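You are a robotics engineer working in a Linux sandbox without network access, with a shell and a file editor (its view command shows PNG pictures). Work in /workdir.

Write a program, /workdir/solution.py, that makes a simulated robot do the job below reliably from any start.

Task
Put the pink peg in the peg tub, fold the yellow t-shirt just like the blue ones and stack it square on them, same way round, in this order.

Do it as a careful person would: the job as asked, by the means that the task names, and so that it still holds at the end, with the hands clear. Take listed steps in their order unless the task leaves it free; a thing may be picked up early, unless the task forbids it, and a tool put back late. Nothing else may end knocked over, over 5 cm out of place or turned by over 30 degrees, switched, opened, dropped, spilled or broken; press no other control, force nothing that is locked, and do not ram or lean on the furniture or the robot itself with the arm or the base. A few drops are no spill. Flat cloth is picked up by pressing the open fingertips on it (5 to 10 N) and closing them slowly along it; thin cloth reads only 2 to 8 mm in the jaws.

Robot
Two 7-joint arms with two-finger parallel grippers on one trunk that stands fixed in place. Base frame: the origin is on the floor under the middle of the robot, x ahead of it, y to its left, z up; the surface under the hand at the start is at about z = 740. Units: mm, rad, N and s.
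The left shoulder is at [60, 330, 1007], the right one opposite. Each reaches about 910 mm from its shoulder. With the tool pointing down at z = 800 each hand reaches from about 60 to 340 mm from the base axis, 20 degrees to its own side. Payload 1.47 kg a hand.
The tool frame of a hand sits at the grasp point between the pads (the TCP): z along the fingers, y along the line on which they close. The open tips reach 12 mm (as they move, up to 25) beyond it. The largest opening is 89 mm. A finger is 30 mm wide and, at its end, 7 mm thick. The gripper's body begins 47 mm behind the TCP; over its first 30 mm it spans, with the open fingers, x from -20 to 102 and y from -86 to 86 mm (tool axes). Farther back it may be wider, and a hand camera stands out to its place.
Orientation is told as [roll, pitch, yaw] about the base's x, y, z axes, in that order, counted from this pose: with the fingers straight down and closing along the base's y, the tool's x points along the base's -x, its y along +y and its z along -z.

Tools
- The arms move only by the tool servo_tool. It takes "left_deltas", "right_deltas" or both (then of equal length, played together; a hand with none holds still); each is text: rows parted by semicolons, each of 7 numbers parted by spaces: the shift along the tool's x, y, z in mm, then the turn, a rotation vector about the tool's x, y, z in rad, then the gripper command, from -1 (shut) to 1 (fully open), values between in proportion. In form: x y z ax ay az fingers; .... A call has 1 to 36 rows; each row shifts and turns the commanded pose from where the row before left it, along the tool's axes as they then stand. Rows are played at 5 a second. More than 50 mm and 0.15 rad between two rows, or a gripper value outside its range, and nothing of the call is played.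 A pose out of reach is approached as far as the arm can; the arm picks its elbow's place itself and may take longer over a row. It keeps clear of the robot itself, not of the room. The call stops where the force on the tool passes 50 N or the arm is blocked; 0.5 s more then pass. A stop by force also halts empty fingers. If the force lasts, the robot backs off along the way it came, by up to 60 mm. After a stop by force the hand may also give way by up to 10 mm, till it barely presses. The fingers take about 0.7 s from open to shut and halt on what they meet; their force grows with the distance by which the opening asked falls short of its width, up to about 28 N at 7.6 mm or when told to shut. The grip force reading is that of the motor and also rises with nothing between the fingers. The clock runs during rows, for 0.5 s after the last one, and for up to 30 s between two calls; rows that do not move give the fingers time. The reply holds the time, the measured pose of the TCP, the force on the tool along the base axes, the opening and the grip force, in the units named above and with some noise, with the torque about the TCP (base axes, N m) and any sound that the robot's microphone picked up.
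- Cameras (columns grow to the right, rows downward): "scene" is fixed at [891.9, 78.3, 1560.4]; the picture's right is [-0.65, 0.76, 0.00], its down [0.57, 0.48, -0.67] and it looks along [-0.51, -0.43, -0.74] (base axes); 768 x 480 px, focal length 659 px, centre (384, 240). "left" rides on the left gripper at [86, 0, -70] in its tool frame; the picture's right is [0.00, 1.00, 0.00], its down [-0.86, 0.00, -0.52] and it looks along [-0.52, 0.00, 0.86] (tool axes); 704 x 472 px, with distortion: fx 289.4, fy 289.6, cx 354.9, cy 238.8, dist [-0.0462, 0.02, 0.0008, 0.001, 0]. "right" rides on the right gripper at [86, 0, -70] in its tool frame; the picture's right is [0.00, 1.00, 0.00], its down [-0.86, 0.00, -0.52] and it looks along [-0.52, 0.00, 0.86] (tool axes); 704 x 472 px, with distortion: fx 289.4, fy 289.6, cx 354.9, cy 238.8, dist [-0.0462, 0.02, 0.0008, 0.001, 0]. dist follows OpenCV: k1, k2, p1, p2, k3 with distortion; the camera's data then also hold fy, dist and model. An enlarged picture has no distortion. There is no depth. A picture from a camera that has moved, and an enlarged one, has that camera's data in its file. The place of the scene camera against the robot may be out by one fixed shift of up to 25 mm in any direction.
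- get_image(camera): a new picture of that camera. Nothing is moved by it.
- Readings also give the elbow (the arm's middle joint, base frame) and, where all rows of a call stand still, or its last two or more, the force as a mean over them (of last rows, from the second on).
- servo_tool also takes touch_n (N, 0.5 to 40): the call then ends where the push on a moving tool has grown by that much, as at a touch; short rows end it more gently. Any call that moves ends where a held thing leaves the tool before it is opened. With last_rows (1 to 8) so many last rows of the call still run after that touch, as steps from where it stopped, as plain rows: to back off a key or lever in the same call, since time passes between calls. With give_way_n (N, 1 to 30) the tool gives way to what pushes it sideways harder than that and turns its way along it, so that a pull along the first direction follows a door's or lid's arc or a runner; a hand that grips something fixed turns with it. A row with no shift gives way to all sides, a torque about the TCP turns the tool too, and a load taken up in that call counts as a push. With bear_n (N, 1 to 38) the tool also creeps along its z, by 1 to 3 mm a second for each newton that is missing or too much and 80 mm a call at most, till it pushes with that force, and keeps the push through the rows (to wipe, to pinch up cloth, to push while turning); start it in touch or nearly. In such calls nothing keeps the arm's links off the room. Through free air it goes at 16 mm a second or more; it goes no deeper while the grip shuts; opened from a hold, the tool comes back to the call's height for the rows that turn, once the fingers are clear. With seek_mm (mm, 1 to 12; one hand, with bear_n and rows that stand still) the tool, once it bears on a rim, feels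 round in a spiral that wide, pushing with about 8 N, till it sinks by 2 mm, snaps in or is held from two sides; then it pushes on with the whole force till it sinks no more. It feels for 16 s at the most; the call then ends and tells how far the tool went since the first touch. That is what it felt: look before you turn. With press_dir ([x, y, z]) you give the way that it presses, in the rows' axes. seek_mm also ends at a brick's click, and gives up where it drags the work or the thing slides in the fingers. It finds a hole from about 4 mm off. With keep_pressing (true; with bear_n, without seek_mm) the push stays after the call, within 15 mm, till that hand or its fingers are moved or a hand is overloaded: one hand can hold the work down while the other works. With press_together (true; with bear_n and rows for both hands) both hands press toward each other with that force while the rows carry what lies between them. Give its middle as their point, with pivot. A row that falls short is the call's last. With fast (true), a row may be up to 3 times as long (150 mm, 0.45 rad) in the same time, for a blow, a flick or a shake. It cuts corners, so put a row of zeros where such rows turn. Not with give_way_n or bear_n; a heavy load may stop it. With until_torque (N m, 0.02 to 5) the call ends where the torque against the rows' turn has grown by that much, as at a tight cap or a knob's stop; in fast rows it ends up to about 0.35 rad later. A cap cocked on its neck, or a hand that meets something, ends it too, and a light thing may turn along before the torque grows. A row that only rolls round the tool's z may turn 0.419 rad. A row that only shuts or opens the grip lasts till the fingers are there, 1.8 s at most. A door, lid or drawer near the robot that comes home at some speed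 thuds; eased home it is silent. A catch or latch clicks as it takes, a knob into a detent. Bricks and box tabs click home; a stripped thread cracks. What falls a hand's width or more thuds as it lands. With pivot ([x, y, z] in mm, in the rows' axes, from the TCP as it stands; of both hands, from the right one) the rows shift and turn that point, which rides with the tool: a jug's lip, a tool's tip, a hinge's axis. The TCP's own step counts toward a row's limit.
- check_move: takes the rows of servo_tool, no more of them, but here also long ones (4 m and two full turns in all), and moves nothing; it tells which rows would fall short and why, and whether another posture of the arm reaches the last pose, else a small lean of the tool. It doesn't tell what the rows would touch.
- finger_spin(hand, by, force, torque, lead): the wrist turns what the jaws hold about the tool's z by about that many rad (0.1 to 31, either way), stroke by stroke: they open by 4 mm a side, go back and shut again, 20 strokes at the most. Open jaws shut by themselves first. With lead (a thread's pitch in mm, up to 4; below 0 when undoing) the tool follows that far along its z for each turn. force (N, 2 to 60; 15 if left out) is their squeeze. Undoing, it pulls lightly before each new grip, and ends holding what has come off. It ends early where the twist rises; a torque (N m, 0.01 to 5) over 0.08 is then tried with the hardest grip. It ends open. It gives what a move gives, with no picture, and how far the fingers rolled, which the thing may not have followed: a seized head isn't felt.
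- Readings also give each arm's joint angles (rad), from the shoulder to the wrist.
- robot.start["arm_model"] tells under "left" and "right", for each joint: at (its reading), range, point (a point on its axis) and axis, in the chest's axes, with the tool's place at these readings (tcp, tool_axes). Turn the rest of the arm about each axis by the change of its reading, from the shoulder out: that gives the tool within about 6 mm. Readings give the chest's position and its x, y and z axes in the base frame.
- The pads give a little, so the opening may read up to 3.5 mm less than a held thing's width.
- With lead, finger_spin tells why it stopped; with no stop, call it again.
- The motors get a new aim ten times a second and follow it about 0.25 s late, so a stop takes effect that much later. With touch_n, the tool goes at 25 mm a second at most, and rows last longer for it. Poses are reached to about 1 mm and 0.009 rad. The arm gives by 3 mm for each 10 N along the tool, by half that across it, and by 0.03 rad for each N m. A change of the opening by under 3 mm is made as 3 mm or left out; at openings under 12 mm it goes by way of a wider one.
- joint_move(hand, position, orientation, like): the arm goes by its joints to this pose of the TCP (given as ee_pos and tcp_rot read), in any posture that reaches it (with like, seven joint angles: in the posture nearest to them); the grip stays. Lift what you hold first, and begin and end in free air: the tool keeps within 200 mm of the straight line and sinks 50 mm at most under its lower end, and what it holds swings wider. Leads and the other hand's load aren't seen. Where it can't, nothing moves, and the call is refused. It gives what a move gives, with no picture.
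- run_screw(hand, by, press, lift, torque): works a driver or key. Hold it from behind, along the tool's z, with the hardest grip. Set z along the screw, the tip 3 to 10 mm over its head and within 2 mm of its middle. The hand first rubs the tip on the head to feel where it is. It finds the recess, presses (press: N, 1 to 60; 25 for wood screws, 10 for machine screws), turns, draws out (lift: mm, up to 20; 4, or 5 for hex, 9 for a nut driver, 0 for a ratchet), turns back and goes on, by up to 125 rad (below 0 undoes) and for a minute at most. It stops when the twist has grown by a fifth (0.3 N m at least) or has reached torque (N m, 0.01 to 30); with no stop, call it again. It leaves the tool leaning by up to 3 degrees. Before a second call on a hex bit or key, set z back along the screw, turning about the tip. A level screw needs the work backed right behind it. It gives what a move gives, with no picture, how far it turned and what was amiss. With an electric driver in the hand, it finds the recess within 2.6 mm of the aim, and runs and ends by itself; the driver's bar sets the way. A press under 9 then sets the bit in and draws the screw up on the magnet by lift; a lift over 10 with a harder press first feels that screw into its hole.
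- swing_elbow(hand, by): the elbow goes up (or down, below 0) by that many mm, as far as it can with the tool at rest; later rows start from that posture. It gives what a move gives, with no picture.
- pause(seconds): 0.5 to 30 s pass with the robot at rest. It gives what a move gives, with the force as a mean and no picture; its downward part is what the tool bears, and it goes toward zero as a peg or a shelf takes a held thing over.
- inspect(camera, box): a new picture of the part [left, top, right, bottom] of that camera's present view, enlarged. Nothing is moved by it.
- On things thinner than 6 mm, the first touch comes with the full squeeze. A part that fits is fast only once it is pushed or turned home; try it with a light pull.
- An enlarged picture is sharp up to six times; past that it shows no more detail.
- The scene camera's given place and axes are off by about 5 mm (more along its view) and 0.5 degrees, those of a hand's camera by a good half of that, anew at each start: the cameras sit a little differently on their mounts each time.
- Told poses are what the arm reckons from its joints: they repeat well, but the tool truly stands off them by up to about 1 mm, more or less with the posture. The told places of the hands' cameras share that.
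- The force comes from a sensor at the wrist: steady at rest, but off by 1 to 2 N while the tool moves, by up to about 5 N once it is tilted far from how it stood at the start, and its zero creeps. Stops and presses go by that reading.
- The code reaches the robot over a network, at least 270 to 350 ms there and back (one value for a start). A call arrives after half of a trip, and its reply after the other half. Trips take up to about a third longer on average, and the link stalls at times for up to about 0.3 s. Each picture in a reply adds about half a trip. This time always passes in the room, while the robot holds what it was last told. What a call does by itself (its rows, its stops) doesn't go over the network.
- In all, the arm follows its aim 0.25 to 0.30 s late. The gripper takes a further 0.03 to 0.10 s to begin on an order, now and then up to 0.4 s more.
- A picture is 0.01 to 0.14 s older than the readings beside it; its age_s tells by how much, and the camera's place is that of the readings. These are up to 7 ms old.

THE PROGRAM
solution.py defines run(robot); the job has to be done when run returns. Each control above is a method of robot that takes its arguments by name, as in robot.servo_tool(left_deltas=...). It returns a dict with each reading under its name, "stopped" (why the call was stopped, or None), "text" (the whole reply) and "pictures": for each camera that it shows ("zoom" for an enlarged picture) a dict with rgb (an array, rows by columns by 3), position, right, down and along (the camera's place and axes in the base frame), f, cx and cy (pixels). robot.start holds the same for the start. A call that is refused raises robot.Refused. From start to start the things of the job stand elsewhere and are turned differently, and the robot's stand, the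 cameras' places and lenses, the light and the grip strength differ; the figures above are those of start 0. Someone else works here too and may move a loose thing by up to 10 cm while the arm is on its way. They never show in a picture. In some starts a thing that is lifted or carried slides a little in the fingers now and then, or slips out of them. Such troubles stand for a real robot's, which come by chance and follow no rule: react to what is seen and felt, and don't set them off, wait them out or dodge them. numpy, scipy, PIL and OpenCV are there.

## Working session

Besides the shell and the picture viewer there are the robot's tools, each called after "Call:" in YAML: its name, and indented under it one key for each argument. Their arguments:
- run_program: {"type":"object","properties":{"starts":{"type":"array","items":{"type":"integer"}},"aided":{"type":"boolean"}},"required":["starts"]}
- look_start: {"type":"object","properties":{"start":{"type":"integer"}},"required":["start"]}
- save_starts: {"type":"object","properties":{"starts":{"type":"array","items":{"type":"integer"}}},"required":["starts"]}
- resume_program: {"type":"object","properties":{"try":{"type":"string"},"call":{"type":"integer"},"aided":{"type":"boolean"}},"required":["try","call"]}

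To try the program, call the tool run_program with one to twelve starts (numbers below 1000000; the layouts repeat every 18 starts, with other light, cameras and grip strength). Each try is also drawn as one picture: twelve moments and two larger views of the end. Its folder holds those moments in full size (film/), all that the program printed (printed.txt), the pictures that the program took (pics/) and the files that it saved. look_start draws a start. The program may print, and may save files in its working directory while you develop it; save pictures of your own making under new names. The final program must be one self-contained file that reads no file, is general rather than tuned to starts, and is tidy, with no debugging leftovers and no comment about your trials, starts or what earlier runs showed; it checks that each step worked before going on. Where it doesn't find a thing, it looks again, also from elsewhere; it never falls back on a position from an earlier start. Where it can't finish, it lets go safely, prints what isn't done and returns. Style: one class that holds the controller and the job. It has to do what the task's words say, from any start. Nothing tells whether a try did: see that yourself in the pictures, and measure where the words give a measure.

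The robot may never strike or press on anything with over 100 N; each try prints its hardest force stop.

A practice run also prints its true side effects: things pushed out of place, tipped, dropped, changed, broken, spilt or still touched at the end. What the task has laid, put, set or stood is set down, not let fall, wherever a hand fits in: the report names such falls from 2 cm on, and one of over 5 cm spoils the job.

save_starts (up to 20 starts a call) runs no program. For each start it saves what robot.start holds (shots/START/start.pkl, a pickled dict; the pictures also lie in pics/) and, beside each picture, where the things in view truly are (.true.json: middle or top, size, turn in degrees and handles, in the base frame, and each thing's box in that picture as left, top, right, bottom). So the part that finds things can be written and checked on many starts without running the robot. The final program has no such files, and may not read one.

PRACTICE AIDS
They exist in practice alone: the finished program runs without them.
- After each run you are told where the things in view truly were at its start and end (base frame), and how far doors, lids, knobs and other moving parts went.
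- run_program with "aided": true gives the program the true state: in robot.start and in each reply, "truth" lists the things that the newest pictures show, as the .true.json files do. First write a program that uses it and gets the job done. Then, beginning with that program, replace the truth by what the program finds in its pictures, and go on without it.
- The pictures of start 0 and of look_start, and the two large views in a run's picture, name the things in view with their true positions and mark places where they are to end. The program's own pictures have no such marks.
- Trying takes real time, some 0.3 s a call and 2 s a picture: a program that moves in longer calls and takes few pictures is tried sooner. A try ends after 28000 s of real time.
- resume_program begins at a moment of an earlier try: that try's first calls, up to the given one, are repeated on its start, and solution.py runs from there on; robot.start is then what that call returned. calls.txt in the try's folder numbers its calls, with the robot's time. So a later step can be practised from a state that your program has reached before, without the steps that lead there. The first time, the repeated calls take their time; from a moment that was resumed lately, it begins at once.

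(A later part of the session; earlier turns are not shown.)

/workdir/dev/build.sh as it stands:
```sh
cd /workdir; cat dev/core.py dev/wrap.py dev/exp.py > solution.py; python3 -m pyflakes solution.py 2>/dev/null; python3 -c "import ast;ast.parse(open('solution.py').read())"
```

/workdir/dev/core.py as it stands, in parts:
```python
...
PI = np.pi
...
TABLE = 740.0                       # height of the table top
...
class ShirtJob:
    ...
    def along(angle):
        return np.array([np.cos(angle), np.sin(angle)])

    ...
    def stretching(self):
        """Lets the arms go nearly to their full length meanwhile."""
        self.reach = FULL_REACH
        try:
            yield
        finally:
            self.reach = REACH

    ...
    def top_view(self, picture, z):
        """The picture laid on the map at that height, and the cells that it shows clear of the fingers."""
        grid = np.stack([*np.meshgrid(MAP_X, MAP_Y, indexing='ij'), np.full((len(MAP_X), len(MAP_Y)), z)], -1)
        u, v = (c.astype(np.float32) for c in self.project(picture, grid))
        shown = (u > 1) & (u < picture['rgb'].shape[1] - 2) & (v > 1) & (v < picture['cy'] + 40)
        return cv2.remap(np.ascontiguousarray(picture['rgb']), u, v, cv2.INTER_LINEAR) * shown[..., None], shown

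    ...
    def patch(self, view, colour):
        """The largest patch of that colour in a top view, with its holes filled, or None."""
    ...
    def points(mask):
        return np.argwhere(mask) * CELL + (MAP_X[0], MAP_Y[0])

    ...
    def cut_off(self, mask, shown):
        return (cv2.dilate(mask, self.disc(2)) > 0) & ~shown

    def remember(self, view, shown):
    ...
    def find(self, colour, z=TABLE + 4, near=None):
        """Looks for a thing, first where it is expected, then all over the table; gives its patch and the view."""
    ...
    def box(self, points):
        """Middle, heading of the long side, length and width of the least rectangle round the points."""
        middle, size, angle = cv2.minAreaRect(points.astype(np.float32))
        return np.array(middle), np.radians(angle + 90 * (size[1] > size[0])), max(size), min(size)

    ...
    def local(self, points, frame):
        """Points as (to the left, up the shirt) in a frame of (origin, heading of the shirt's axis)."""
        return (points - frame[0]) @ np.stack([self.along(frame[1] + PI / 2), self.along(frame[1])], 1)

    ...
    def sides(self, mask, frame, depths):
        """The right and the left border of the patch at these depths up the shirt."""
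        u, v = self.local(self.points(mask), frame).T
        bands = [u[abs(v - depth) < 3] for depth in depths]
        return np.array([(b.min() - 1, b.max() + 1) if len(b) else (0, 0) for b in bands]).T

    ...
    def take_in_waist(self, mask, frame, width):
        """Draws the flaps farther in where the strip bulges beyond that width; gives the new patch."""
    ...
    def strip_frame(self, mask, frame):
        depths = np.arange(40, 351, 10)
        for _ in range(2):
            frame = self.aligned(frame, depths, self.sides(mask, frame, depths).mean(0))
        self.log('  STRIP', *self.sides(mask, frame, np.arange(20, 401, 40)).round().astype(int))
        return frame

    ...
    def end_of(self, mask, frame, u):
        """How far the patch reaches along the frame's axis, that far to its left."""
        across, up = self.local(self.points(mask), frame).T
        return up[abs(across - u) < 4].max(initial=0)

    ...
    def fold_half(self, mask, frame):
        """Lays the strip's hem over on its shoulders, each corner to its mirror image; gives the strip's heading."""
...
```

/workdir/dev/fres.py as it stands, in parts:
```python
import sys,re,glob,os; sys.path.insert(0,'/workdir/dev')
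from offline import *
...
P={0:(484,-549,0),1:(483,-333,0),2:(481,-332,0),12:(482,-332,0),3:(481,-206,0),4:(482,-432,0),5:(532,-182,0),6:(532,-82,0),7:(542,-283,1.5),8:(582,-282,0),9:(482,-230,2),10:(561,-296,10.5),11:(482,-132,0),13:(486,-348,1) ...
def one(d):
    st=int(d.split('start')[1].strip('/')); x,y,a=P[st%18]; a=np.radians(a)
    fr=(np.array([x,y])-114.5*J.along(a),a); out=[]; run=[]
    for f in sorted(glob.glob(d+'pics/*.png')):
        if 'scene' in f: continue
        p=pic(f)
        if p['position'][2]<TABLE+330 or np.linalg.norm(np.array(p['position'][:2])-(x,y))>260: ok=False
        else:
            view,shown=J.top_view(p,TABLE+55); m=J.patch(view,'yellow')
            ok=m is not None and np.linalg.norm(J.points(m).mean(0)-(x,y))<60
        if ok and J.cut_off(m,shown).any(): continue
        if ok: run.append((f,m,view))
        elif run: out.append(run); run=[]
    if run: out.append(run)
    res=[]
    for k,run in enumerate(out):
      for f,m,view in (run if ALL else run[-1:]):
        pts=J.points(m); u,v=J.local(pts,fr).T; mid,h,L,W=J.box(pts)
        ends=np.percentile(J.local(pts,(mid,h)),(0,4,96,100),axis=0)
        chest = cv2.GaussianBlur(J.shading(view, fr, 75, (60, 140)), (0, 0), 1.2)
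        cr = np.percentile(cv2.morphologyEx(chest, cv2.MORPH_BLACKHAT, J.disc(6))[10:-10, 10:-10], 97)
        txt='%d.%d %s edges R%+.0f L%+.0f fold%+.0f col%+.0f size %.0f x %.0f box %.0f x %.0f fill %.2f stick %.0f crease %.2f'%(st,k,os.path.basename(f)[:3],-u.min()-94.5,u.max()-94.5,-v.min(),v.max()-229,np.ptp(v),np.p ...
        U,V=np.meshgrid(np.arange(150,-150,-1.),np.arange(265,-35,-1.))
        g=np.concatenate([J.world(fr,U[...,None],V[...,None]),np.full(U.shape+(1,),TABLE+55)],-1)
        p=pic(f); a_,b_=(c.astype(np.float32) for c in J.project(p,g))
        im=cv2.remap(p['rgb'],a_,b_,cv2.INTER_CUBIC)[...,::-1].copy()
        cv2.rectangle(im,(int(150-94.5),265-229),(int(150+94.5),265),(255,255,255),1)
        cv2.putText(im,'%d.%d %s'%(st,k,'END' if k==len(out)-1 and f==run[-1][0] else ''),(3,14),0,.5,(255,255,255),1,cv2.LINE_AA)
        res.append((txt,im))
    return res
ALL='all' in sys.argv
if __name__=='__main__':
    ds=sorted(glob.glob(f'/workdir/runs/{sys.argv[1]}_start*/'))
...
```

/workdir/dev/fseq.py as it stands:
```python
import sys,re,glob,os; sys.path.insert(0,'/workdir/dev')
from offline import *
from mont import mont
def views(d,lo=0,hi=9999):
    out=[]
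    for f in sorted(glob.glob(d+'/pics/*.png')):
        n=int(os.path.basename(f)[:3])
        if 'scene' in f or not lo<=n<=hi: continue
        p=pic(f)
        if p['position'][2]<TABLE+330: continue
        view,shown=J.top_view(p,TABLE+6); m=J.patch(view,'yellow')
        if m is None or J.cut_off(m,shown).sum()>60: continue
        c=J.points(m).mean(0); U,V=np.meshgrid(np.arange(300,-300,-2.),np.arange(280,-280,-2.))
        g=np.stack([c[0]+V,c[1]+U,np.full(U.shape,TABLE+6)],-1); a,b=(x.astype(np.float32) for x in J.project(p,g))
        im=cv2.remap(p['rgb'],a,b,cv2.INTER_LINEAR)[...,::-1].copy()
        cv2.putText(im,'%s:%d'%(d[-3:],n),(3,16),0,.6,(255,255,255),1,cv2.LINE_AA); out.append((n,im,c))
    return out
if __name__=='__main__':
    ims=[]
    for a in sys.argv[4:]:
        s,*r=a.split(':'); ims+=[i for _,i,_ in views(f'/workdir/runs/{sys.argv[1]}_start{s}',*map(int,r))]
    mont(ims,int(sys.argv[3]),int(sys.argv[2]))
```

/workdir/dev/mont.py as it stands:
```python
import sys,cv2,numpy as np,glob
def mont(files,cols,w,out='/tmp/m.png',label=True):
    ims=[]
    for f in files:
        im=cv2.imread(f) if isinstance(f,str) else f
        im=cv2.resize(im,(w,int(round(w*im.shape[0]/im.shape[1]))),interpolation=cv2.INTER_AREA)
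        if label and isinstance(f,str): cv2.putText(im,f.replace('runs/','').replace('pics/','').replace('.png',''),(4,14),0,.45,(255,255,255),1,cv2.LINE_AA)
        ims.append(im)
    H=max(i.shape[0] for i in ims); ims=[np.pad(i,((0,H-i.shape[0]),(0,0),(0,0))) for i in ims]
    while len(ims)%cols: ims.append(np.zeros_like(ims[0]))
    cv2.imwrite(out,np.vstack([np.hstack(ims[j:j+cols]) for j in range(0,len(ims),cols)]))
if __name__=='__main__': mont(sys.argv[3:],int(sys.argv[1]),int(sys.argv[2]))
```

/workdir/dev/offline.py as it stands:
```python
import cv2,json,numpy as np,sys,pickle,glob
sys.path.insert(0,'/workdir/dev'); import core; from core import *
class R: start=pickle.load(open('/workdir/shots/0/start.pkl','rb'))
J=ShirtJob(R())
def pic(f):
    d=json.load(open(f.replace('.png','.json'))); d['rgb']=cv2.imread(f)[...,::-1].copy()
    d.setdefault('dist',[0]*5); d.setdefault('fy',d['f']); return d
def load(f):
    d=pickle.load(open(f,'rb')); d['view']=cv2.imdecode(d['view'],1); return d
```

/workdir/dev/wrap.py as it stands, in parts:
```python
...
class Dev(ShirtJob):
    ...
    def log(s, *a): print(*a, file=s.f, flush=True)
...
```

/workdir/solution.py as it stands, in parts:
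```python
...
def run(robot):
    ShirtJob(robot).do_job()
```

```bash
cd /workdir; cat > dev/shape.py <<'E'
import sys; sys.path.insert(0,'/workdir/dev')
from fres import *
def one(d):
    st=int(d.split('start')[1].strip('/')); x,y,a=P[st%18]; a=np.radians(a)
    fr=(np.array([x,y])-114.5*J.along(a),a); out=[]; run=[]; blue=None
    for f in sorted(glob.glob(d+'pics/*.png')):
        if 'scene' in f or 'zoom' in f: continue
        p=pic(f); ok=False
        if p['position'][2]>TABLE+330 and np.linalg.norm(np.array(p['position'][:2])-(x,y))<260:
            view,shown=J.top_view(p,TABLE+55); m=J.patch(view,'yellow')
            ok=m is not None and np.linalg.norm(J.points(m).mean(0)-(x,y))<60
            if ok and J.cut_off(m,shown).any(): continue
            if not ok and not out and not run:
                view,shown=J.top_view(p,TABLE+25); m=J.patch(view,'blue')
                if m is not None and not J.cut_off(m,shown).any():
                    mid,h,L,W=J.box(J.points(m)); blue=(*J.local(mid,(np.array([x,y]),a)),np.degrees((h-a+PI/2)%PI-PI/2),L,W)
        if ok: run.append(m)
        elif run: out.append(run); run=[]
    if run: out.append(run)
    if not out: return None
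    r=[]
    for m in (out[0][0],out[0][-1]):
        R_,L_=J.sides(m,fr,[25,70,115,160,190]); u,v=J.local(J.points(m),fr).T
        fold=[v[abs(u-k)<4].min(initial=99) for k in (65,0,-65)]; top=[J.end_of(m,fr,k) for k in (70,0,-70)]
        r.append([*L_,*R_,*fold,*top])
    return d[-13:-1],blue,r
if __name__=='__main__':
    ds=sum([sorted(glob.glob(f'/workdir/runs/{a}_start*/')) for a in sys.argv[1:]],[])
    with Pool(2) as p: R=[r for r in p.map(one,ds) if r]
    np.set_printoptions(linewidth=200,suppress=True)
    for n,b,r in R: print(n,int(n[-3:].lstrip('t'))%18,np.round(b).astype(int) if b else None,np.round(r[1]).astype(int))
    for k in (0,1):
        A=np.array([r[k] for _,_,r in R]); print('median',np.median(A,0).round()); print('sd',A.std(0).round())
    print('blue',np.median([b for _,b,_ in R if b],0))
E
python3 dev/shape.py 029 030 031
```

```text
029_start182 2 [  0   1   1 222 182] [101 109  99  93  93 -91 -99 -95 -87 -77  18  20  28 224 226 212]
029_start184 4 [ -1   1   0 222 182] [ 89  97  95  83  81 -95 -95 -87 -83 -83  -2   2   8 216 216 208]
029_start185 5 [  1  -3   2 222 181] [  87   95   95   99   99 -101  -93  -85  -89  -89  -10  -10    0  210  216  208]
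029_start186 6 [ -1  -2   2 222 181] [ 97  99  97  97  93 -95 -95 -91 -87 -85   6   6   8 202 206 208]
029_start187 7 [  2  -2   2 222 181] [ 94  97  96 103 104 -90 -95 -92 -89 -88   2   0   3 202 209 211]
029_start188 8 [  2   2   1 226 185] [  91   95   95   99  105 -105 -105 -107 -107 -105    2    2    6  214  224  224]
029_start189 9 [  0  -3   2 220 179] [ 84  97  95  92  87 -96 -90 -91 -87 -84  -5  -2   8 191 204 206]
029_start190 10 [ -1  -5   2 222 180] [  95   95   98   97   95 -103 -100  -95  -85  -84    2    4   11  200  206  213]
029_start193 13 [ -2  -2   1 224 183] [  81   80   81   88   90 -119 -116 -109 -100  -96    0   -4    1  208  217  217]
029_start195 15 [  8   0   2 222 182] [  96  102  106  108  100  -94 -104  -92  -96  -94  -28  -30    6  226  216  220]
029_start196 16 [  2   0   2 222 181] [  80   88   96  102  100 -104 -100 -102  -94  -92  -10   -6    8  208  220  226]
029_start198 0 [  4  -6   2 221 181] [ 96 100 100  98  68 -86 -74 -70 -64 -62 -12  -8   4 188 204 128]
030_start105 15 [ -3  -1   2 221 182] [  82   82   94   94   92 -102 -106 -104 -100  -96    2   -2    0  206  218  214]
030_start108 0 [  8  -1   2 223 182] [114 112 112 110 110 -64 -64 -60 -56 -60  14  18  26 216 216   0]
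030_start163 1 [ -1  -4   2 223 182] [ 84  82  78  88  92 -98 -88 -92 -90 -90   2   0   8 208 222 218]
030_start164 2 [ -3   4   1 224 184] [  51   85   91   87   81 -109 -111 -109 -105  -99   50   18   22  206  222  234]
030_start165 3 [ -3  -3   1 218 180] [  79   83   87   93   77  -99 -103 -101  -99  -95    0   -2    2  208  214  212]
030_start167 5 [  2  -1   0 222 180] [103 111 107 101  95 -87 -93 -91 -85 -75   2   4   8 208 208 204]
030_start168 6 [  0  -5   2 223 182] [  91   93   95   99   99 -109 -103  -99  -87  -75  -18  -10    0  206  210  200]
030_start170 8 [  5   0   1 222 183] [ 87  93  95 101 105 -89 -93 -95 -93 -89  16  14  14 218 226 230]
030_start172 10 [ -5  -2   2 221 181] [  83   91   93   92   87 -117 -112 -107 -105 -103   -2    0    8  196  208  216]
030_start176 14 [ -1  -2   1 220 180] [  93   95   97   95   89  -99 -101  -99  -97  -91    4    6   12  208  212  212]
030_start177 15 [ -1   0   2 223 183] [  88   90   96  100   96  -98 -102 -106 -104  -94    4    4    8  210  220  214]
030_start179 17 [  3   1   0 226 184] [  94   94   94   94   94 -102 -102  -98  -94  -90    2    0    0  214  218  220]
031_start200 2 [  2  -2   1 220 182] [ 91  99 103 101  95 -91 -85 -85 -85 -83   4   6  14 206 210 210]
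031_start201 3 [  2  -1   1 222 182] [ 111  109  105   99   99 -101 -101  -99  -93  -89  -12   -2    6  210  220  222]
031_start202 4 [ -2  -1   1 223 182] [  83   85   83   79   83 -103 -105  -99  -89  -81    2    6   20  208  214  218]
031_start203 5 [  1  -6   2 220 181] [  77   89   97   93   63 -101 -105 -101  -91  -75    0   -2   -2  180  194  188]
031_start204 6 [  1  -1   1 220 180] [  77   87   89   89   89 -105 -103  -97  -89  -85   -2    0    6  206  218  218]
031_start205 7 [ -5   0   1 221 183] [  66   75   86   85   86 -116 -113 -116 -115 -112    6    2   11  196  210  219]
031_start206 8 [  2  -1   2 222 182] [  89  103  105  105   99 -107 -105 -101  -95  -91    2   -2    8  216  226  228]
031_start207 9 [ -1  -1   2 223 183] [  82   83   85   90   92 -106 -106 -105 -103 -102    3   -2   -2  201  217  212]
031_start208 10 [  2  -3   2 218 179] [ 84  89  89  92  91 -97 -98 -95 -85 -84  -1  -2   3 194 208 209]
031_start209 11 [ -1   0   1 218 180] [  91   97   95   91   91  -93 -101  -93  -93  -89    6    8   18  206  214  212]
031_start210 12 [ -1   1   1 224 183] [  89   97   97   99   95 -105 -113 -123 -107  -89    2    4   14  218  220  224]
031_start211 13 [ -1  -4   1 220 181] [ 69  78  77  80  90 -97 -94 -87 -72 -70  -6  -4   3 206 217 203]
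median [  90.   94.   93.   93.   90. -102. -101.  -96.  -90.  -87.    2.    3.    8.  206.  215.  209.]
sd [11.  9.  8.  8. 12. 12. 11. 12. 12. 11. 11.  9.  8. 10.  8. 39.]
median [  88.   94.   95.   95.   93. -100. -101.  -98.  -92.  -89.    2.    0.    8.  208.  216.  213.]
sd [12.  9.  8.  7. 10. 10. 10. 11. 11. 11. 12.  9.  7.  9.  7. 39.]
blue [ -0.00579453  -1.0526123    1.45432985 221.94633484 181.55820465]
```

```bash
cd /workdir; python3 dev/fseq.py 031 200 8 201:90:270 203:90:250 210:90:226; cp solution.py dev/final_031.py
```

```text
(no output)
```

View /tmp/m.png

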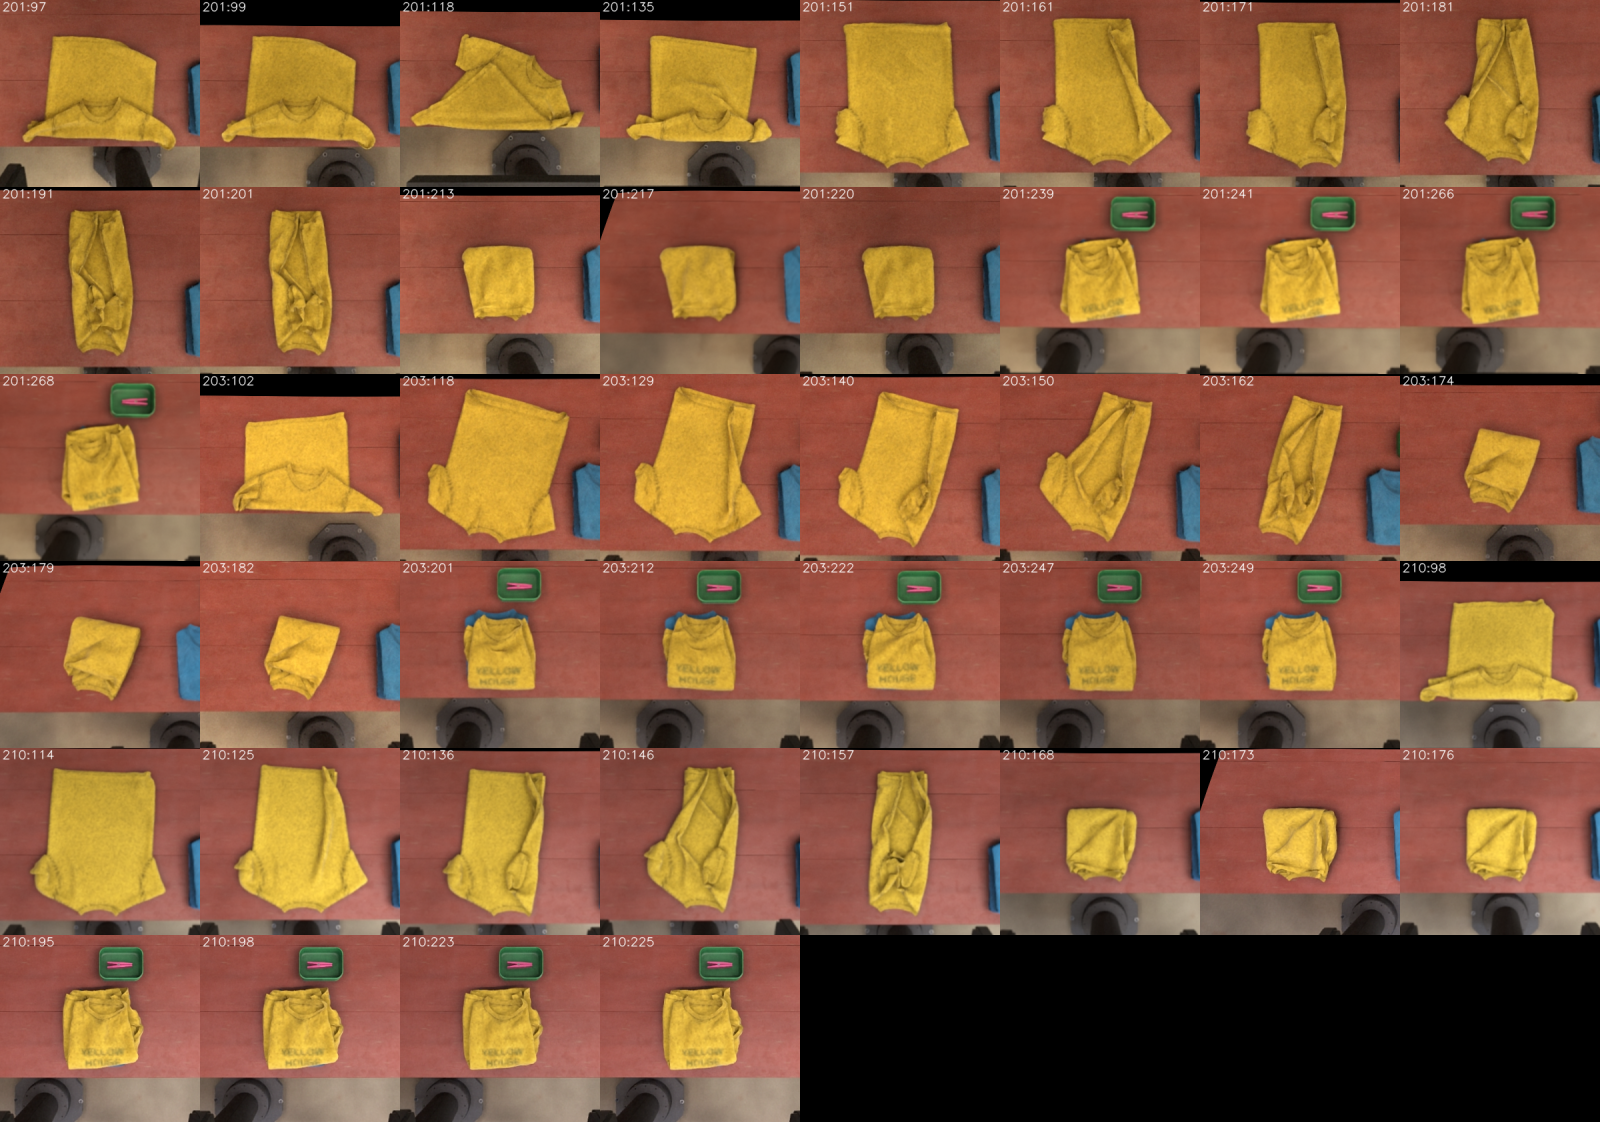

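```bash
cd /workdir; cat > dev/exp.py <<'E'
import sys
class Exp(Dev):
    def setup(s):
        s.find('green', TABLE + 20, near=np.array(PILES[s.start % 18]) + (180, -60)); s.find('blue', TABLE + 25, near=np.array(PILES[s.start % 18]))
    def call(s, tool, **k):
        r = super().call(tool, **k)
        if tool == 'servo_tool' and s.verbose: s.log('   ', {a: (v if not isinstance(v, str) else v.count(';') + 1) for a, v in k.items()}, r['text'].replace('\n', ' | '))
        return r
    verbose = False
PILES = {0: (484, -549), 8: (583, -283)}
def run(robot):
    s = Exp(robot)
    try:
        view, shown = s.top_view(robot.start['pictures']['left'], TABLE + 4); s.remember(view, shown)
        mask = s.patch(view, 'yellow'); s.setup(); s.verbose = True
        P = s.points(mask); mid, h, L, W = s.box(P); h = h if np.cos(h) < 0 else h + PI
        frame = s.strip_frame(mask, (mid - L / 2 * s.along(h), h))
        s.find('yellow', near=mid)
        mask = s.take_in_waist(mask, frame, 175)
        with s.stretching(): s.fold_half(mask, frame)
        s.find('yellow')
    except Exception:
        s.log('CRASH', traceback.format_exc())
E
sh dev/build.sh
```

```text
(no output)
```

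Call:
resume_program:
  try: "031_start206"
  call: 129

```text
start 206: the program ran to its end; ended at 362 s after 19 calls; force stops 0; side effects: none; picture: runs/032_start206/film.png
truly, at the start (base frame, mm): pink peg middle [695.0, -85.0, 748.0], turned -76.0 degrees; tee peg tub top [765.0, -345.0, 744.0], turned -90.0 degrees; yellow t-shirt middle [658.0, 74.0, 774.0], its own corners (two of the hem, then the upper outer ends) [[591.0, 88.0, 742.0], [645.0, 76.0, 741.0], [666.0, -24.0, 741.0], [617.0, 166.0, 745.0]], the middle of its top edge [746.0, 49.0, 742.0], 21% lying open; folded blue t-shirt middle [583.0, -283.0, 771.0], turned -89.0 degrees; folded blue t-shirt middle [581.0, -280.0, 750.0], turned -91.0 degrees
truly, at the end (base frame, mm): pink peg middle [766.0, -344.0, 752.0], turned 89.0 degrees; tee peg tub top [765.0, -345.0, 744.0], turned -90.0 degrees; yellow t-shirt middle [579.0, 45.0, 755.0], its own corners (two of the hem, then the upper outer ends) [[477.0, 108.0, 746.0], [446.0, 12.0, 742.0], [546.0, 38.0, 753.0], [568.0, 78.0, 756.0]], the middle of its top edge [473.0, 50.0, 744.0], 25% lying open; folded blue t-shirt middle [583.0, -283.0, 771.0], turned -89.0 degrees; folded blue t-shirt middle [581.0, -280.0, 750.0], turned -91.0 degrees; peg tub middle [765.0, -345.0, 757.0], turned -90.0 degrees
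```

```bash
cd /workdir; cut -c1-900 runs/032_start206/log.txt
```

```text
#1 joint 2/319 [510 462 990] f[-0.1  0.2  0. ] w88.7 j[ 0.2 -0.  -0.5 -0.3] [ 510 -462  990] f[0.1 0.  0.5] w30.4 j[-0.2 -0.  -0.1 -0.3] 
#2 joint 3/321 [510 462 990] f[-0.1 -0.1 -0.1] w88.7 j[ 0.2 -0.  -0.5 -0.3] [ 666 -343 1206] f[0.7 0.  0.4] w30.4 j[-0.   0.4 -0.  -0. ] 
  FOUND v01_green.png [ 768. -342.] area 11408 edge 438.0
#4 joint 5/324 [510 462 990] f[ 0.  -0.1 -0.1] w88.7 j[ 0.2 -0.  -0.5 -0.3] [ 528 -283 1204] f[0.6 0.  0.2] w30.4 j[ 0.1 -0.2  0.   0.1] 
  FOUND v02_blue.png [ 580. -280.] area 37888 edge 434.0
  STRIP [-76 -78 -76 -81 -83 -88 -91 -89 -84 -78] [65 71 78 85 89 92 90 87 81 75]
#6 joint 7/326 [511 462 990] f[ 0.1 -0.3 -0.2] w88.7 j[ 0.2 -0.  -0.5 -0.3] [ 511 -463  990] f[ 0.2 -0.6  0.4] w30.4 j[-0.1 -0.  -0.2 -0.3] 
#7 joint 9/328 [ 577   33 1205] f[-0.2  0.1 -0.2] w88.7 j[ 0.7  0.2 -0.   0.6] [ 511 -462  990] f[0.3 0.  0.5] w30.4 j[-0.1 -0.  -0.2 -0.3] 
  FOUND v03_yellow.png [678.  35.] area 68332 edge 434.0
  STRIP [-76 -78 -76 -81 -83 -88 -91 -89 -84 -78] [65 71 78 85 89 92 90 87 81 75]
  PINCH {'left': [885.96, 60.79, 749.44, 2.67, 0.62, -0.32], 'right': [888.59, -27.01, 750.17, 3.57, 0.73, 0.33]}
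#9 joint 12/331 [510 462 989] f[ 0.3 -0.3  0. ] w88.7 j[ 0.1 -0.  -0.4 -0.3] [ 511 -462  990] f[0.2 0.1 0.2] w30.4 j[-0.1 -0.  -0.2 -0.3] 
#10 servo 15/335 [886  60 780] f[-0.2 -0.4 -0.6] w36.0 j[ 0.3  1.3 -0.  -0.5] [889 -28 779] f[ 0.4  0.2 -1.6] w36.5 j[ 0.4  1.4  0.  -0.3] 
    {'left_deltas': 15, 'right_deltas': 15} time: 335.1 | left_ee_pos: [870.9, 67.4, 797.8] | left_tcp_rot: [-0.006, 0.744, 2.667] | left_contact_force: [-0.2, -0.4, -0.6] | left_torque: [0.02, -0.09, 0.04] | left_grip_width: 36.0 | left_finger_force: 0.0 | left_joint angles: [0.325, 1.299, -0.03, 0.789, 0.386, 0.335, -0.463] | left_elbow: [340.9, 237.2, 1034.9] | right_ee_pos: [871.9, -35.6, 795.1] | right_tcp_rot: [0.0, 0.848, -2.723] | right_contact_force: [0.4, 0.2, -1.6] | right_torque: [0.06, -0.11, -0.02] | right_grip_width: 36.5 | right_finger_force: 0.1 | right_joint angles: [0.354, 1.356, 0.007, 0.77, 0.253, 0.176, -0.297] | right_elbow: [338.9, -227.1, 1018.0] | left joints allow a turn about the tool's z of: [3.142, -3.665] | right joints allow a turn about the tool's z of: [3.665, -3.316] | chest position: [0.3, -0.0, 1007.1] | chest axes: [[1.0, 0.0, -0.0001], [0.0, 1.0, 0.
#11 servo 23/338 [887  60 756] f[-0.3 -0.4  1. ] w36.0 j[ 0.3  1.4 -0.  -0.5] [890 -27 755] f[0.4 0.2 0.3] w36.5 j[ 0.3  1.4  0.  -0.3] ['stopped in row 7 (left hand): touch']
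    {'touch_n': 4, 'left_deltas': 7, 'right_deltas': 7} time: 337.5 | left_ee_pos: [872.0, 67.7, 773.5] | left_tcp_rot: [-0.007, 0.754, 2.665] | left_contact_force: [-0.3, -0.4, 1.0] | left_torque: [0.01, -0.08, 0.06] | left_grip_width: 36.0 | left_finger_force: 0.2 | left_joint angles: [0.318, 1.372, -0.014, 0.73, 0.38, 0.311, -0.471] | left_elbow: [343.2, 238.0, 1013.0] | right_ee_pos: [872.5, -35.0, 770.0] | right_tcp_rot: [0.009, 0.895, -2.716] | right_contact_force: [0.4, 0.2, 0.3] | right_torque: [0.1, -0.14, -0.04] | right_grip_width: 36.5 | right_finger_force: 0.2 | right_joint angles: [0.347, 1.443, 0.038, 0.71, 0.248, 0.096, -0.323] | right_elbow: [339.1, -226.9, 991.8] | left joints allow a turn about the tool's z of: [3.142, -3.665] | right joints allow a turn about the tool's z of: [3.665, -3.316] | chest position: [0.2, -0.0, 1007.1] | chest axes: [[1.0, 0.0, 0.0], [0.0, 1.
#12 servo 62/344 [895  55 755] f[-2.7 -1.5  8.4] w3.5 j[ 0.3  1.5 -0.  -0.4] [896 -22 754] f[-0.1  1.7  4.2] w3.5 j[ 0.3  1.6  0.  -0.2] 
    {'bear_n': 7, 'left_deltas': 5, 'right_deltas': 5} time: 344.1 | left_ee_pos: [880.1, 62.5, 772.5] | left_tcp_rot: [-0.003, 0.768, 2.66] | left_contact_force: [-2.7, -1.5, 8.4] | left_mean force: [-2.04, -1.42, 6.78] | left_torque: [-0.11, 0.02, 0.0] | left_grip_width: 3.5 | left_finger_force: 27.9 | left_joint angles: [0.314, 1.508, -0.028, 0.49, 0.347, 0.401, -0.424] | left_elbow: [342.1, 240.2, 973.2] | right_ee_pos: [879.1, -29.8, 769.5] | right_tcp_rot: [0.013, 0.899, -2.707] | right_contact_force: [-0.1, 1.7, 4.2] | right_mean force: [-0.19, 1.77, 4.05] | right_torque: [0.19, -0.13, 0.01] | right_grip_width: 3.5 | right_finger_force: 11.4 | right_joint angles: [0.349, 1.618, 0.019, 0.393, 0.185, 0.239, -0.248] | right_elbow: [331.9, -230.0, 941.1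] | left joints allow a turn about the tool's z of: [2.967, -3.491] | right joints allow a turn about the tool's z of: [0.0, 0.0] | ch
  HEM 408.75392515928036 47.418550247945255 [[-54.0, 24.0], [42.0, 11.0]]
#13 servo 90/349 [521 104 760] f[-0.4 -3.5  4.3] w3.5 j[-0.2  0.5  0.5 -2. ] [500  14 761] f[0.3 4.6 2.2] w3.2 j[-0.2  0.6  0.8 -1.4] 
    {'left_deltas': 20, 'right_deltas': 20} time: 349.2 | left_ee_pos: [522.4, 116.2, 780.9] | left_tcp_rot: [0.009, 0.539, 1.461] | left_contact_force: [-0.4, -3.5, 4.3] | left_torque: [-0.09, -0.03, 0.05] | left_grip_width: 3.5 | left_finger_force: 28.1 | left_joint angles: [-0.159, 0.463, 0.456, 2.143, 0.623, 0.602, -1.96] | left_elbow: [234.0, 334.8, 1247.9] | right_ee_pos: [498.4, 1.0, 781.3] | right_tcp_rot: [-0.002, 0.553, -1.688] | right_contact_force: [0.3, 4.6, 2.2] | right_torque: [0.12, -0.28, -0.17] | right_grip_width: 3.2 | right_finger_force: 28.3 | right_joint angles: [-0.188, 0.586, 0.773, 2.215, 0.375, 0.19, -1.382] | right_elbow: [257.1, -330.1, 1230.0] | left joints allow a turn about the tool's z of: [2.269, -5.236] | right joints allow a turn about the tool's z of: [4.887, -2.793] | chest position: [0.1, -0.0, 1007.1] | chest axes: [[1.0, 0.0, 0.0001], [0.0, 1.0, 0.
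#14 servo 106/352 [495 176 916] f[ 0.  -0.4 -0.2] w29.6 j[-0.3  0.   0.4 -1.9] [458 -51 915] f[-1.6  1.  -1.5] w29.9 j[-0.7 -0.2  1.1 -1.7] 
    {'left_deltas': 9, 'right_deltas': 9} time: 352.4 | left_ee_pos: [496.2, 188.1, 937.1] | left_tcp_rot: [0.005, 0.538, 1.468] | left_contact_force: [0.0, -0.4, -0.2] | left_torque: [0.02, 0.0, 0.0] | left_grip_width: 29.6 | left_finger_force: 0.0 | left_joint angles: [-0.332, 0.01, 0.417, 2.182, 0.623, 1.059, -1.932] | left_elbow: [115.0, 326.7, 1299.0] | right_ee_pos: [456.9, -63.1, 936.2] | right_tcp_rot: [-0.006, 0.545, -1.691] | right_contact_force: [-1.6, 1.0, -1.5] | right_torque: [0.0, -0.22, -0.15] | right_grip_width: 29.9 | right_finger_force: 0.1 | right_joint angles: [-0.695, -0.188, 1.094, 2.323, 0.918, 0.836, -1.653] | right_elbow: [66.0, -274.0, 1299.0] | left joints allow a turn about the tool's z of: [1.047, -4.887] | right joints allow a turn about the tool's z of: [4.887, -1.396] | chest position: [0.1, -0.0, 1007.1] | chest axes: [[1.0, 0.0, 0.0], [0.0, 1.0, 0.0], [
#15 joint 109/355 [495 175 916] f[-0.3 -0.1 -0.1] w29.6 j[-0.3  0.   0.4 -1.9] [ 510 -463  990] f[0.  0.  0.8] w29.9 j[-0.4 -0.   0.1 -0.3] 
#16 joint 112/359 [ 527   45 1205] f[ 0.1 -0.3 -0.3] w29.6 j[ 0.8  0.1 -0.2  0.6] [ 510 -462  990] f[ 0.1 -0.2  0.3] w29.9 j[-0.4 -0.   0.1 -0.3] 
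#17 servo 114/361 [ 527   45 1205] f[ 0.  -0.2 -0.3] w88.7 j[ 0.8  0.1 -0.2  0.6] [ 510 -462  990] f[ 0.1 -0.1  0.4] w29.9 j[-0.4 -0.   0.1 -0.3] 
    {'left_deltas': 2} time: 360.9 | left_ee_pos: [520.1, 45.1, 1228.5] | left_tcp_rot: [-0.002, 0.297, 3.14] | left_contact_force: [0.0, -0.2, -0.3] | left_mean force: [0.04, -0.2, -0.24] | left_torque: [0.01, -0.02, 0.0] | left_grip_width: 88.7 | left_finger_force: 0.0 | left_joint angles: [0.794, 0.143, -0.187, 1.19, -0.143, 1.566, 0.593] | left_elbow: [132.0, 271.0, 1290.0] | right_ee_pos: [510.3, -462.1, 1014.6] | right_tcp_rot: [-0.002, 0.002, 3.142] | right_contact_force: [0.1, -0.1, 0.4] | right_mean force: [0.1, 0.02, 0.43] | right_torque: [0.02, -0.01, -0.01] | right_grip_width: 29.9 | right_finger_force: 0.1 | right_joint angles: [-0.391, -0.03, 0.103, 1.936, 0.005, 1.234, -0.29] | right_elbow: [102.1, -342.0, 1300.9] | left joints allow a turn about the tool's z of: [3.665, -2.443] | chest position: [0.2, -0.0, 1007.1] | chest axes: [[1.0, 0.0, 0.0], [0.0, 1.0, 0.0], [0.0, 0.
  FOUND v04_yellow.png [567.  44.] area 38196 edge 430.0
```

```bash
cd /workdir; for r in 030_start108 029_start198; do echo $r; grep -n "PILE\|PACKAGE" runs/$r/log.txt | tail -3 | cut -c1-200; sed -n '/HELD/,/TUG/p' runs/$r/log.txt | cut -c1-260; done; ls -d runs/*_start{0,18,36,54,72,90,108,126,144,162,180,198} 2>/dev/null; python3 dev/fseq.py 030 250 6 108:150:260; cp /tmp/m.png /tmp/a.png; python3 dev/fseq.py 029 250 6 198:150:270; python3 dev/mont.py 1 1500 /tmp/a.png /tmp/m.png
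```

```text
030_start108
173:  PACKAGE [596.  -4.] -3.2 218.90304344546246 190.60748843408226
179:PILE (array([ 371.6515321 , -545.46327035]), np.float64(0.04079368572183162)) (222.67173767089844, 181.8485870361328)
184:  PACKAGE [595.  -4.] -3.2 218.41216845603515 190.48449733172316
  HELD 4 [222. 225.] 57 [[-62.0, 186.0], [54.0, 188.0]] [7.1, 8.7] [[-50.0, 170.0], [48.0, 167.0]]
#163 servo 1612/397 [478  52 825] f[-0.9 -0.4 -0.1] w6.9 j[ 0.   0.1  0.6 -2. ] [473 -46 818] f[-0.3  0.2 -0.3] w7.6 j[-1.3 -0.3  2.   1.7] 
  LIES left 0.0
  LIES right 0.0
#166 servo 1652/401 [539  51 995] f[-0.3 -1.6  0.2] w6.9 j[-0.   0.1  0.4 -1.4] [532 -53 989] f[-0.2  1.7 -0.3] w7.6 j[-1.7 -0.3  2.   1.7] 
#167 servo 1705/406 [ 351 -485  994] f[-0.4 -1.7  0.6] w6.9 j[ 1.1  1.   0.3 -0.3] [ 352 -589  990] f[-0.1  1.6  0. ] w7.6 j[-2.3  0.9  2.   1.3] 
#168 servo 1751/410 [ 512 -447  817] f[-1.3 -4.   0.6] w6.9 j[ 0.9  1.4  0.5 -0.7] [ 519 -556  814] f[-0.7  3.3  1.1] w8.1 j[-1.6  1.   1.4  1.5] 
#169 servo 1767/412 [ 513 -446  817] f[-1.  -0.3  0.7] w29.7 j[ 0.9  1.4  0.5 -0.7] [ 519 -557  814] f[-0.4  0.3  0.9] w8.1 j[-1.6  1.   1.4  1.5] 
#170 servo 1789/413 [ 519 -440  803] f[-1.  -0.1  1.1] w29.7 j[ 0.8  1.4  0.5 -0.8] [ 524 -582  800] f[-0.7  2.1  3.7] w8.1 j[-1.6  1.1  1.3  1.5] 
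#171 servo 1823/418 [ 545 -337  927] f[-1.  -0.2  1.1] w29.7 j[ 0.5  0.9  0.6 -0.8] [ 584 -599  976] f[ 0.  -0.1 -0.2] w28.1 j[-1.3  0.9  1.4  1.4] 
#172 joint 1826/421 [511 461 990] f[ 0.1 -0.2 -0.3] w29.7 j[-0.3 -0.  -0.  -0.3] [ 584 -599  976] f[-0.3  0.   0.1] w28.1 j[-1.3  0.9  1.4  1.4] 
#173 joint 1830/425 [511 461 990] f[0.1 0.2 0. ] w29.7 j[-0.3 -0.  -0.  -0.3] [ 429 -541 1205] f[ 0.2  0.2 -0.2] w28.1 j[-0.6 -0.3 -0.  -0.6] 
#174 servo 1832/426 [511 461 990] f[0.1 0.2 0.2] w29.7 j[-0.3 -0.  -0.  -0.3] [ 429 -541 1205] f[ 0.   0.1 -0.3] w88.8 j[-0.6 -0.3 -0.  -0.6] 
  truth [[563.0, -510.0, 792.0], [571.0, -560.0, 804.0], [475.0, -541.0, 796.0], [474.0, -511.0, 788.0]] [567.0, -544.0, 807.0] 0.23 831.0
  FOUND v21_yellow.png [ 483. -522.] area 33680 edge 344.0
RESULT draw {'name': 'yellow t-shirt', 'centre': [471.0, -529.0, 799.0], 'corners': [[389.0, -616.0, 798.0], [576.0, -612.0, 798.0], [574.0, -446.0, 792.0], [397.0, -441.0, 796.0]], 'top_z': 831.0, 'own_corners': [[563.0, -510.0, 792.0], [571.0, -560.0, 804.0]
  TUG -58 204.03422443754326 18.63751323335518
029_start198
165:  PACKAGE [595. -14.] -3.23 214.63183674145228 179.08358400815425
171:PILE (array([ 366.91161388, -549.87866722]), np.float64(0.041642576641673035)) (221.4744873046875, 181.34263610839844)
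176:  PACKAGE [595. -13.] -3.23 212.9408995853982 178.89203091507278
  HELD 10 [221. 215.] 56 [[-56.0, 184.0], [60.0, 180.0]] [7.3, 9.6] [[-41.0, 163.0], [54.0, 158.0]]
#158 servo 2189/398 [484  39 821] f[ 0.3 -1.1 -0.7] w6.3 j[ 0.2  0.2  0.5 -2. ] [480 -57 819] f[-0.4  0.1 -0.1] w8.2 j[-1.3 -0.3  2.   1.7] 
  LIES left 0.0
  LIES right 0.0
#161 servo 2255/401 [540  40 987] f[-0.1 -3.  -1. ] w5.9 j[ 0.1  0.2  0.3 -1.5] [530 -66 981] f[ 0.2  2.6 -0.1] w7.9 j[-1.7 -0.3  2.   1.7] 
#163 servo 2352/408 [ 343 -494  987] f[ 0.5 -2.2 -1.1] w5.9 j[ 1.1  1.   0.2 -0.4] [ 349 -600  977] f[0.  1.5 0. ] w7.9 j[-2.3  0.9  2.   1.3] 
#164 servo 2407/411 [ 483 -463  833] f[ 0.  -4.6 -0.2] w5.9 j[ 0.9  1.4  0.4 -0.7] [ 488 -574  827] f[-0.2  3.7  0.3] w7.9 j[-1.7  1.   1.5  1.5] 
#165 servo 2427/413 [ 483 -462  833] f[ 0.7 -0.9 -0.5] w30.0 j[ 0.9  1.4  0.4 -0.7] [ 488 -576  828] f[-0.2  0.2  0.3] w7.9 j[-1.7  1.   1.5  1.5] 
#166 servo 2451/414 [ 509 -444  802] f[-0.1 -0.4 -0.6] w30.0 j[ 0.9  1.4  0.4 -0.8] [ 514 -594  801] f[-1.5 -0.5  5.7] w8.2 j[-1.6  1.   1.3  1.5] 
#168 servo 2506/420 [ 537 -340  925] f[ 0.4 -0.4 -0.8] w27.1 j[ 0.5  0.9  0.6 -0.9] [ 573 -611  976] f[ 0.1 -0.6  0.3] w28.4 j[-1.3  0.9  1.4  1.3] 
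#169 joint 2509/422 [510 462 991] f[ 0.4 -0.3 -0.4] w27.1 j[-0.2 -0.  -0.1 -0.3] [ 573 -610  976] f[ 0.3 -0.5  0.2] w28.4 j[-1.3  0.9  1.4  1.3] 
#170 joint 2514/427 [510 462 990] f[ 0.2 -0.3 -0.3] w27.1 j[-0.2 -0.  -0.1 -0.3] [ 424 -546 1205] f[-0.2 -0.1  0.5] w28.4 j[-0.6 -0.3 -0.  -0.6] 
#171 servo 2516/428 [510 462 990] f[ 0.2 -0.4 -0.3] w27.1 j[-0.2 -0.  -0.1 -0.3] [ 424 -545 1205] f[-0.2  0.   0.2] w88.8 j[-0.6 -0.3 -0.  -0.6] 
  truth [[532.0, -502.0, 796.0], [548.0, -551.0, 801.0], [428.0, -525.0, 805.0], [403.0, -556.0, 797.0]] [538.0, -546.0, 814.0] 0.24 827.0
  FOUND v21_yellow.png [ 459. -537.] area 34516 edge 340.0
RESULT laid {'name': 'yellow t-shirt', 'centre': [448.0, -538.0, 799.0], 'corners': [[383.0, -637.0, 796.0], [578.0, -605.0, 790.0], [545.0, -458.0, 795.0], [362.0, -465.0, 805.0]], 'top_z': 827.0, 'own_corners': [[532.0, -502.0, 796.0], [548.0, -551.0, 801.0]
  TUG 52 189.50223665595468 31.972250648732825
runs/002_start0
runs/003_start0
runs/012_start0
runs/013_start0
runs/014_start18
runs/023_start36
runs/025_start72
runs/026_start90
runs/027_start126
runs/027_start144
runs/028_start162
runs/028_start180
runs/029_start198
runs/030_start108
```

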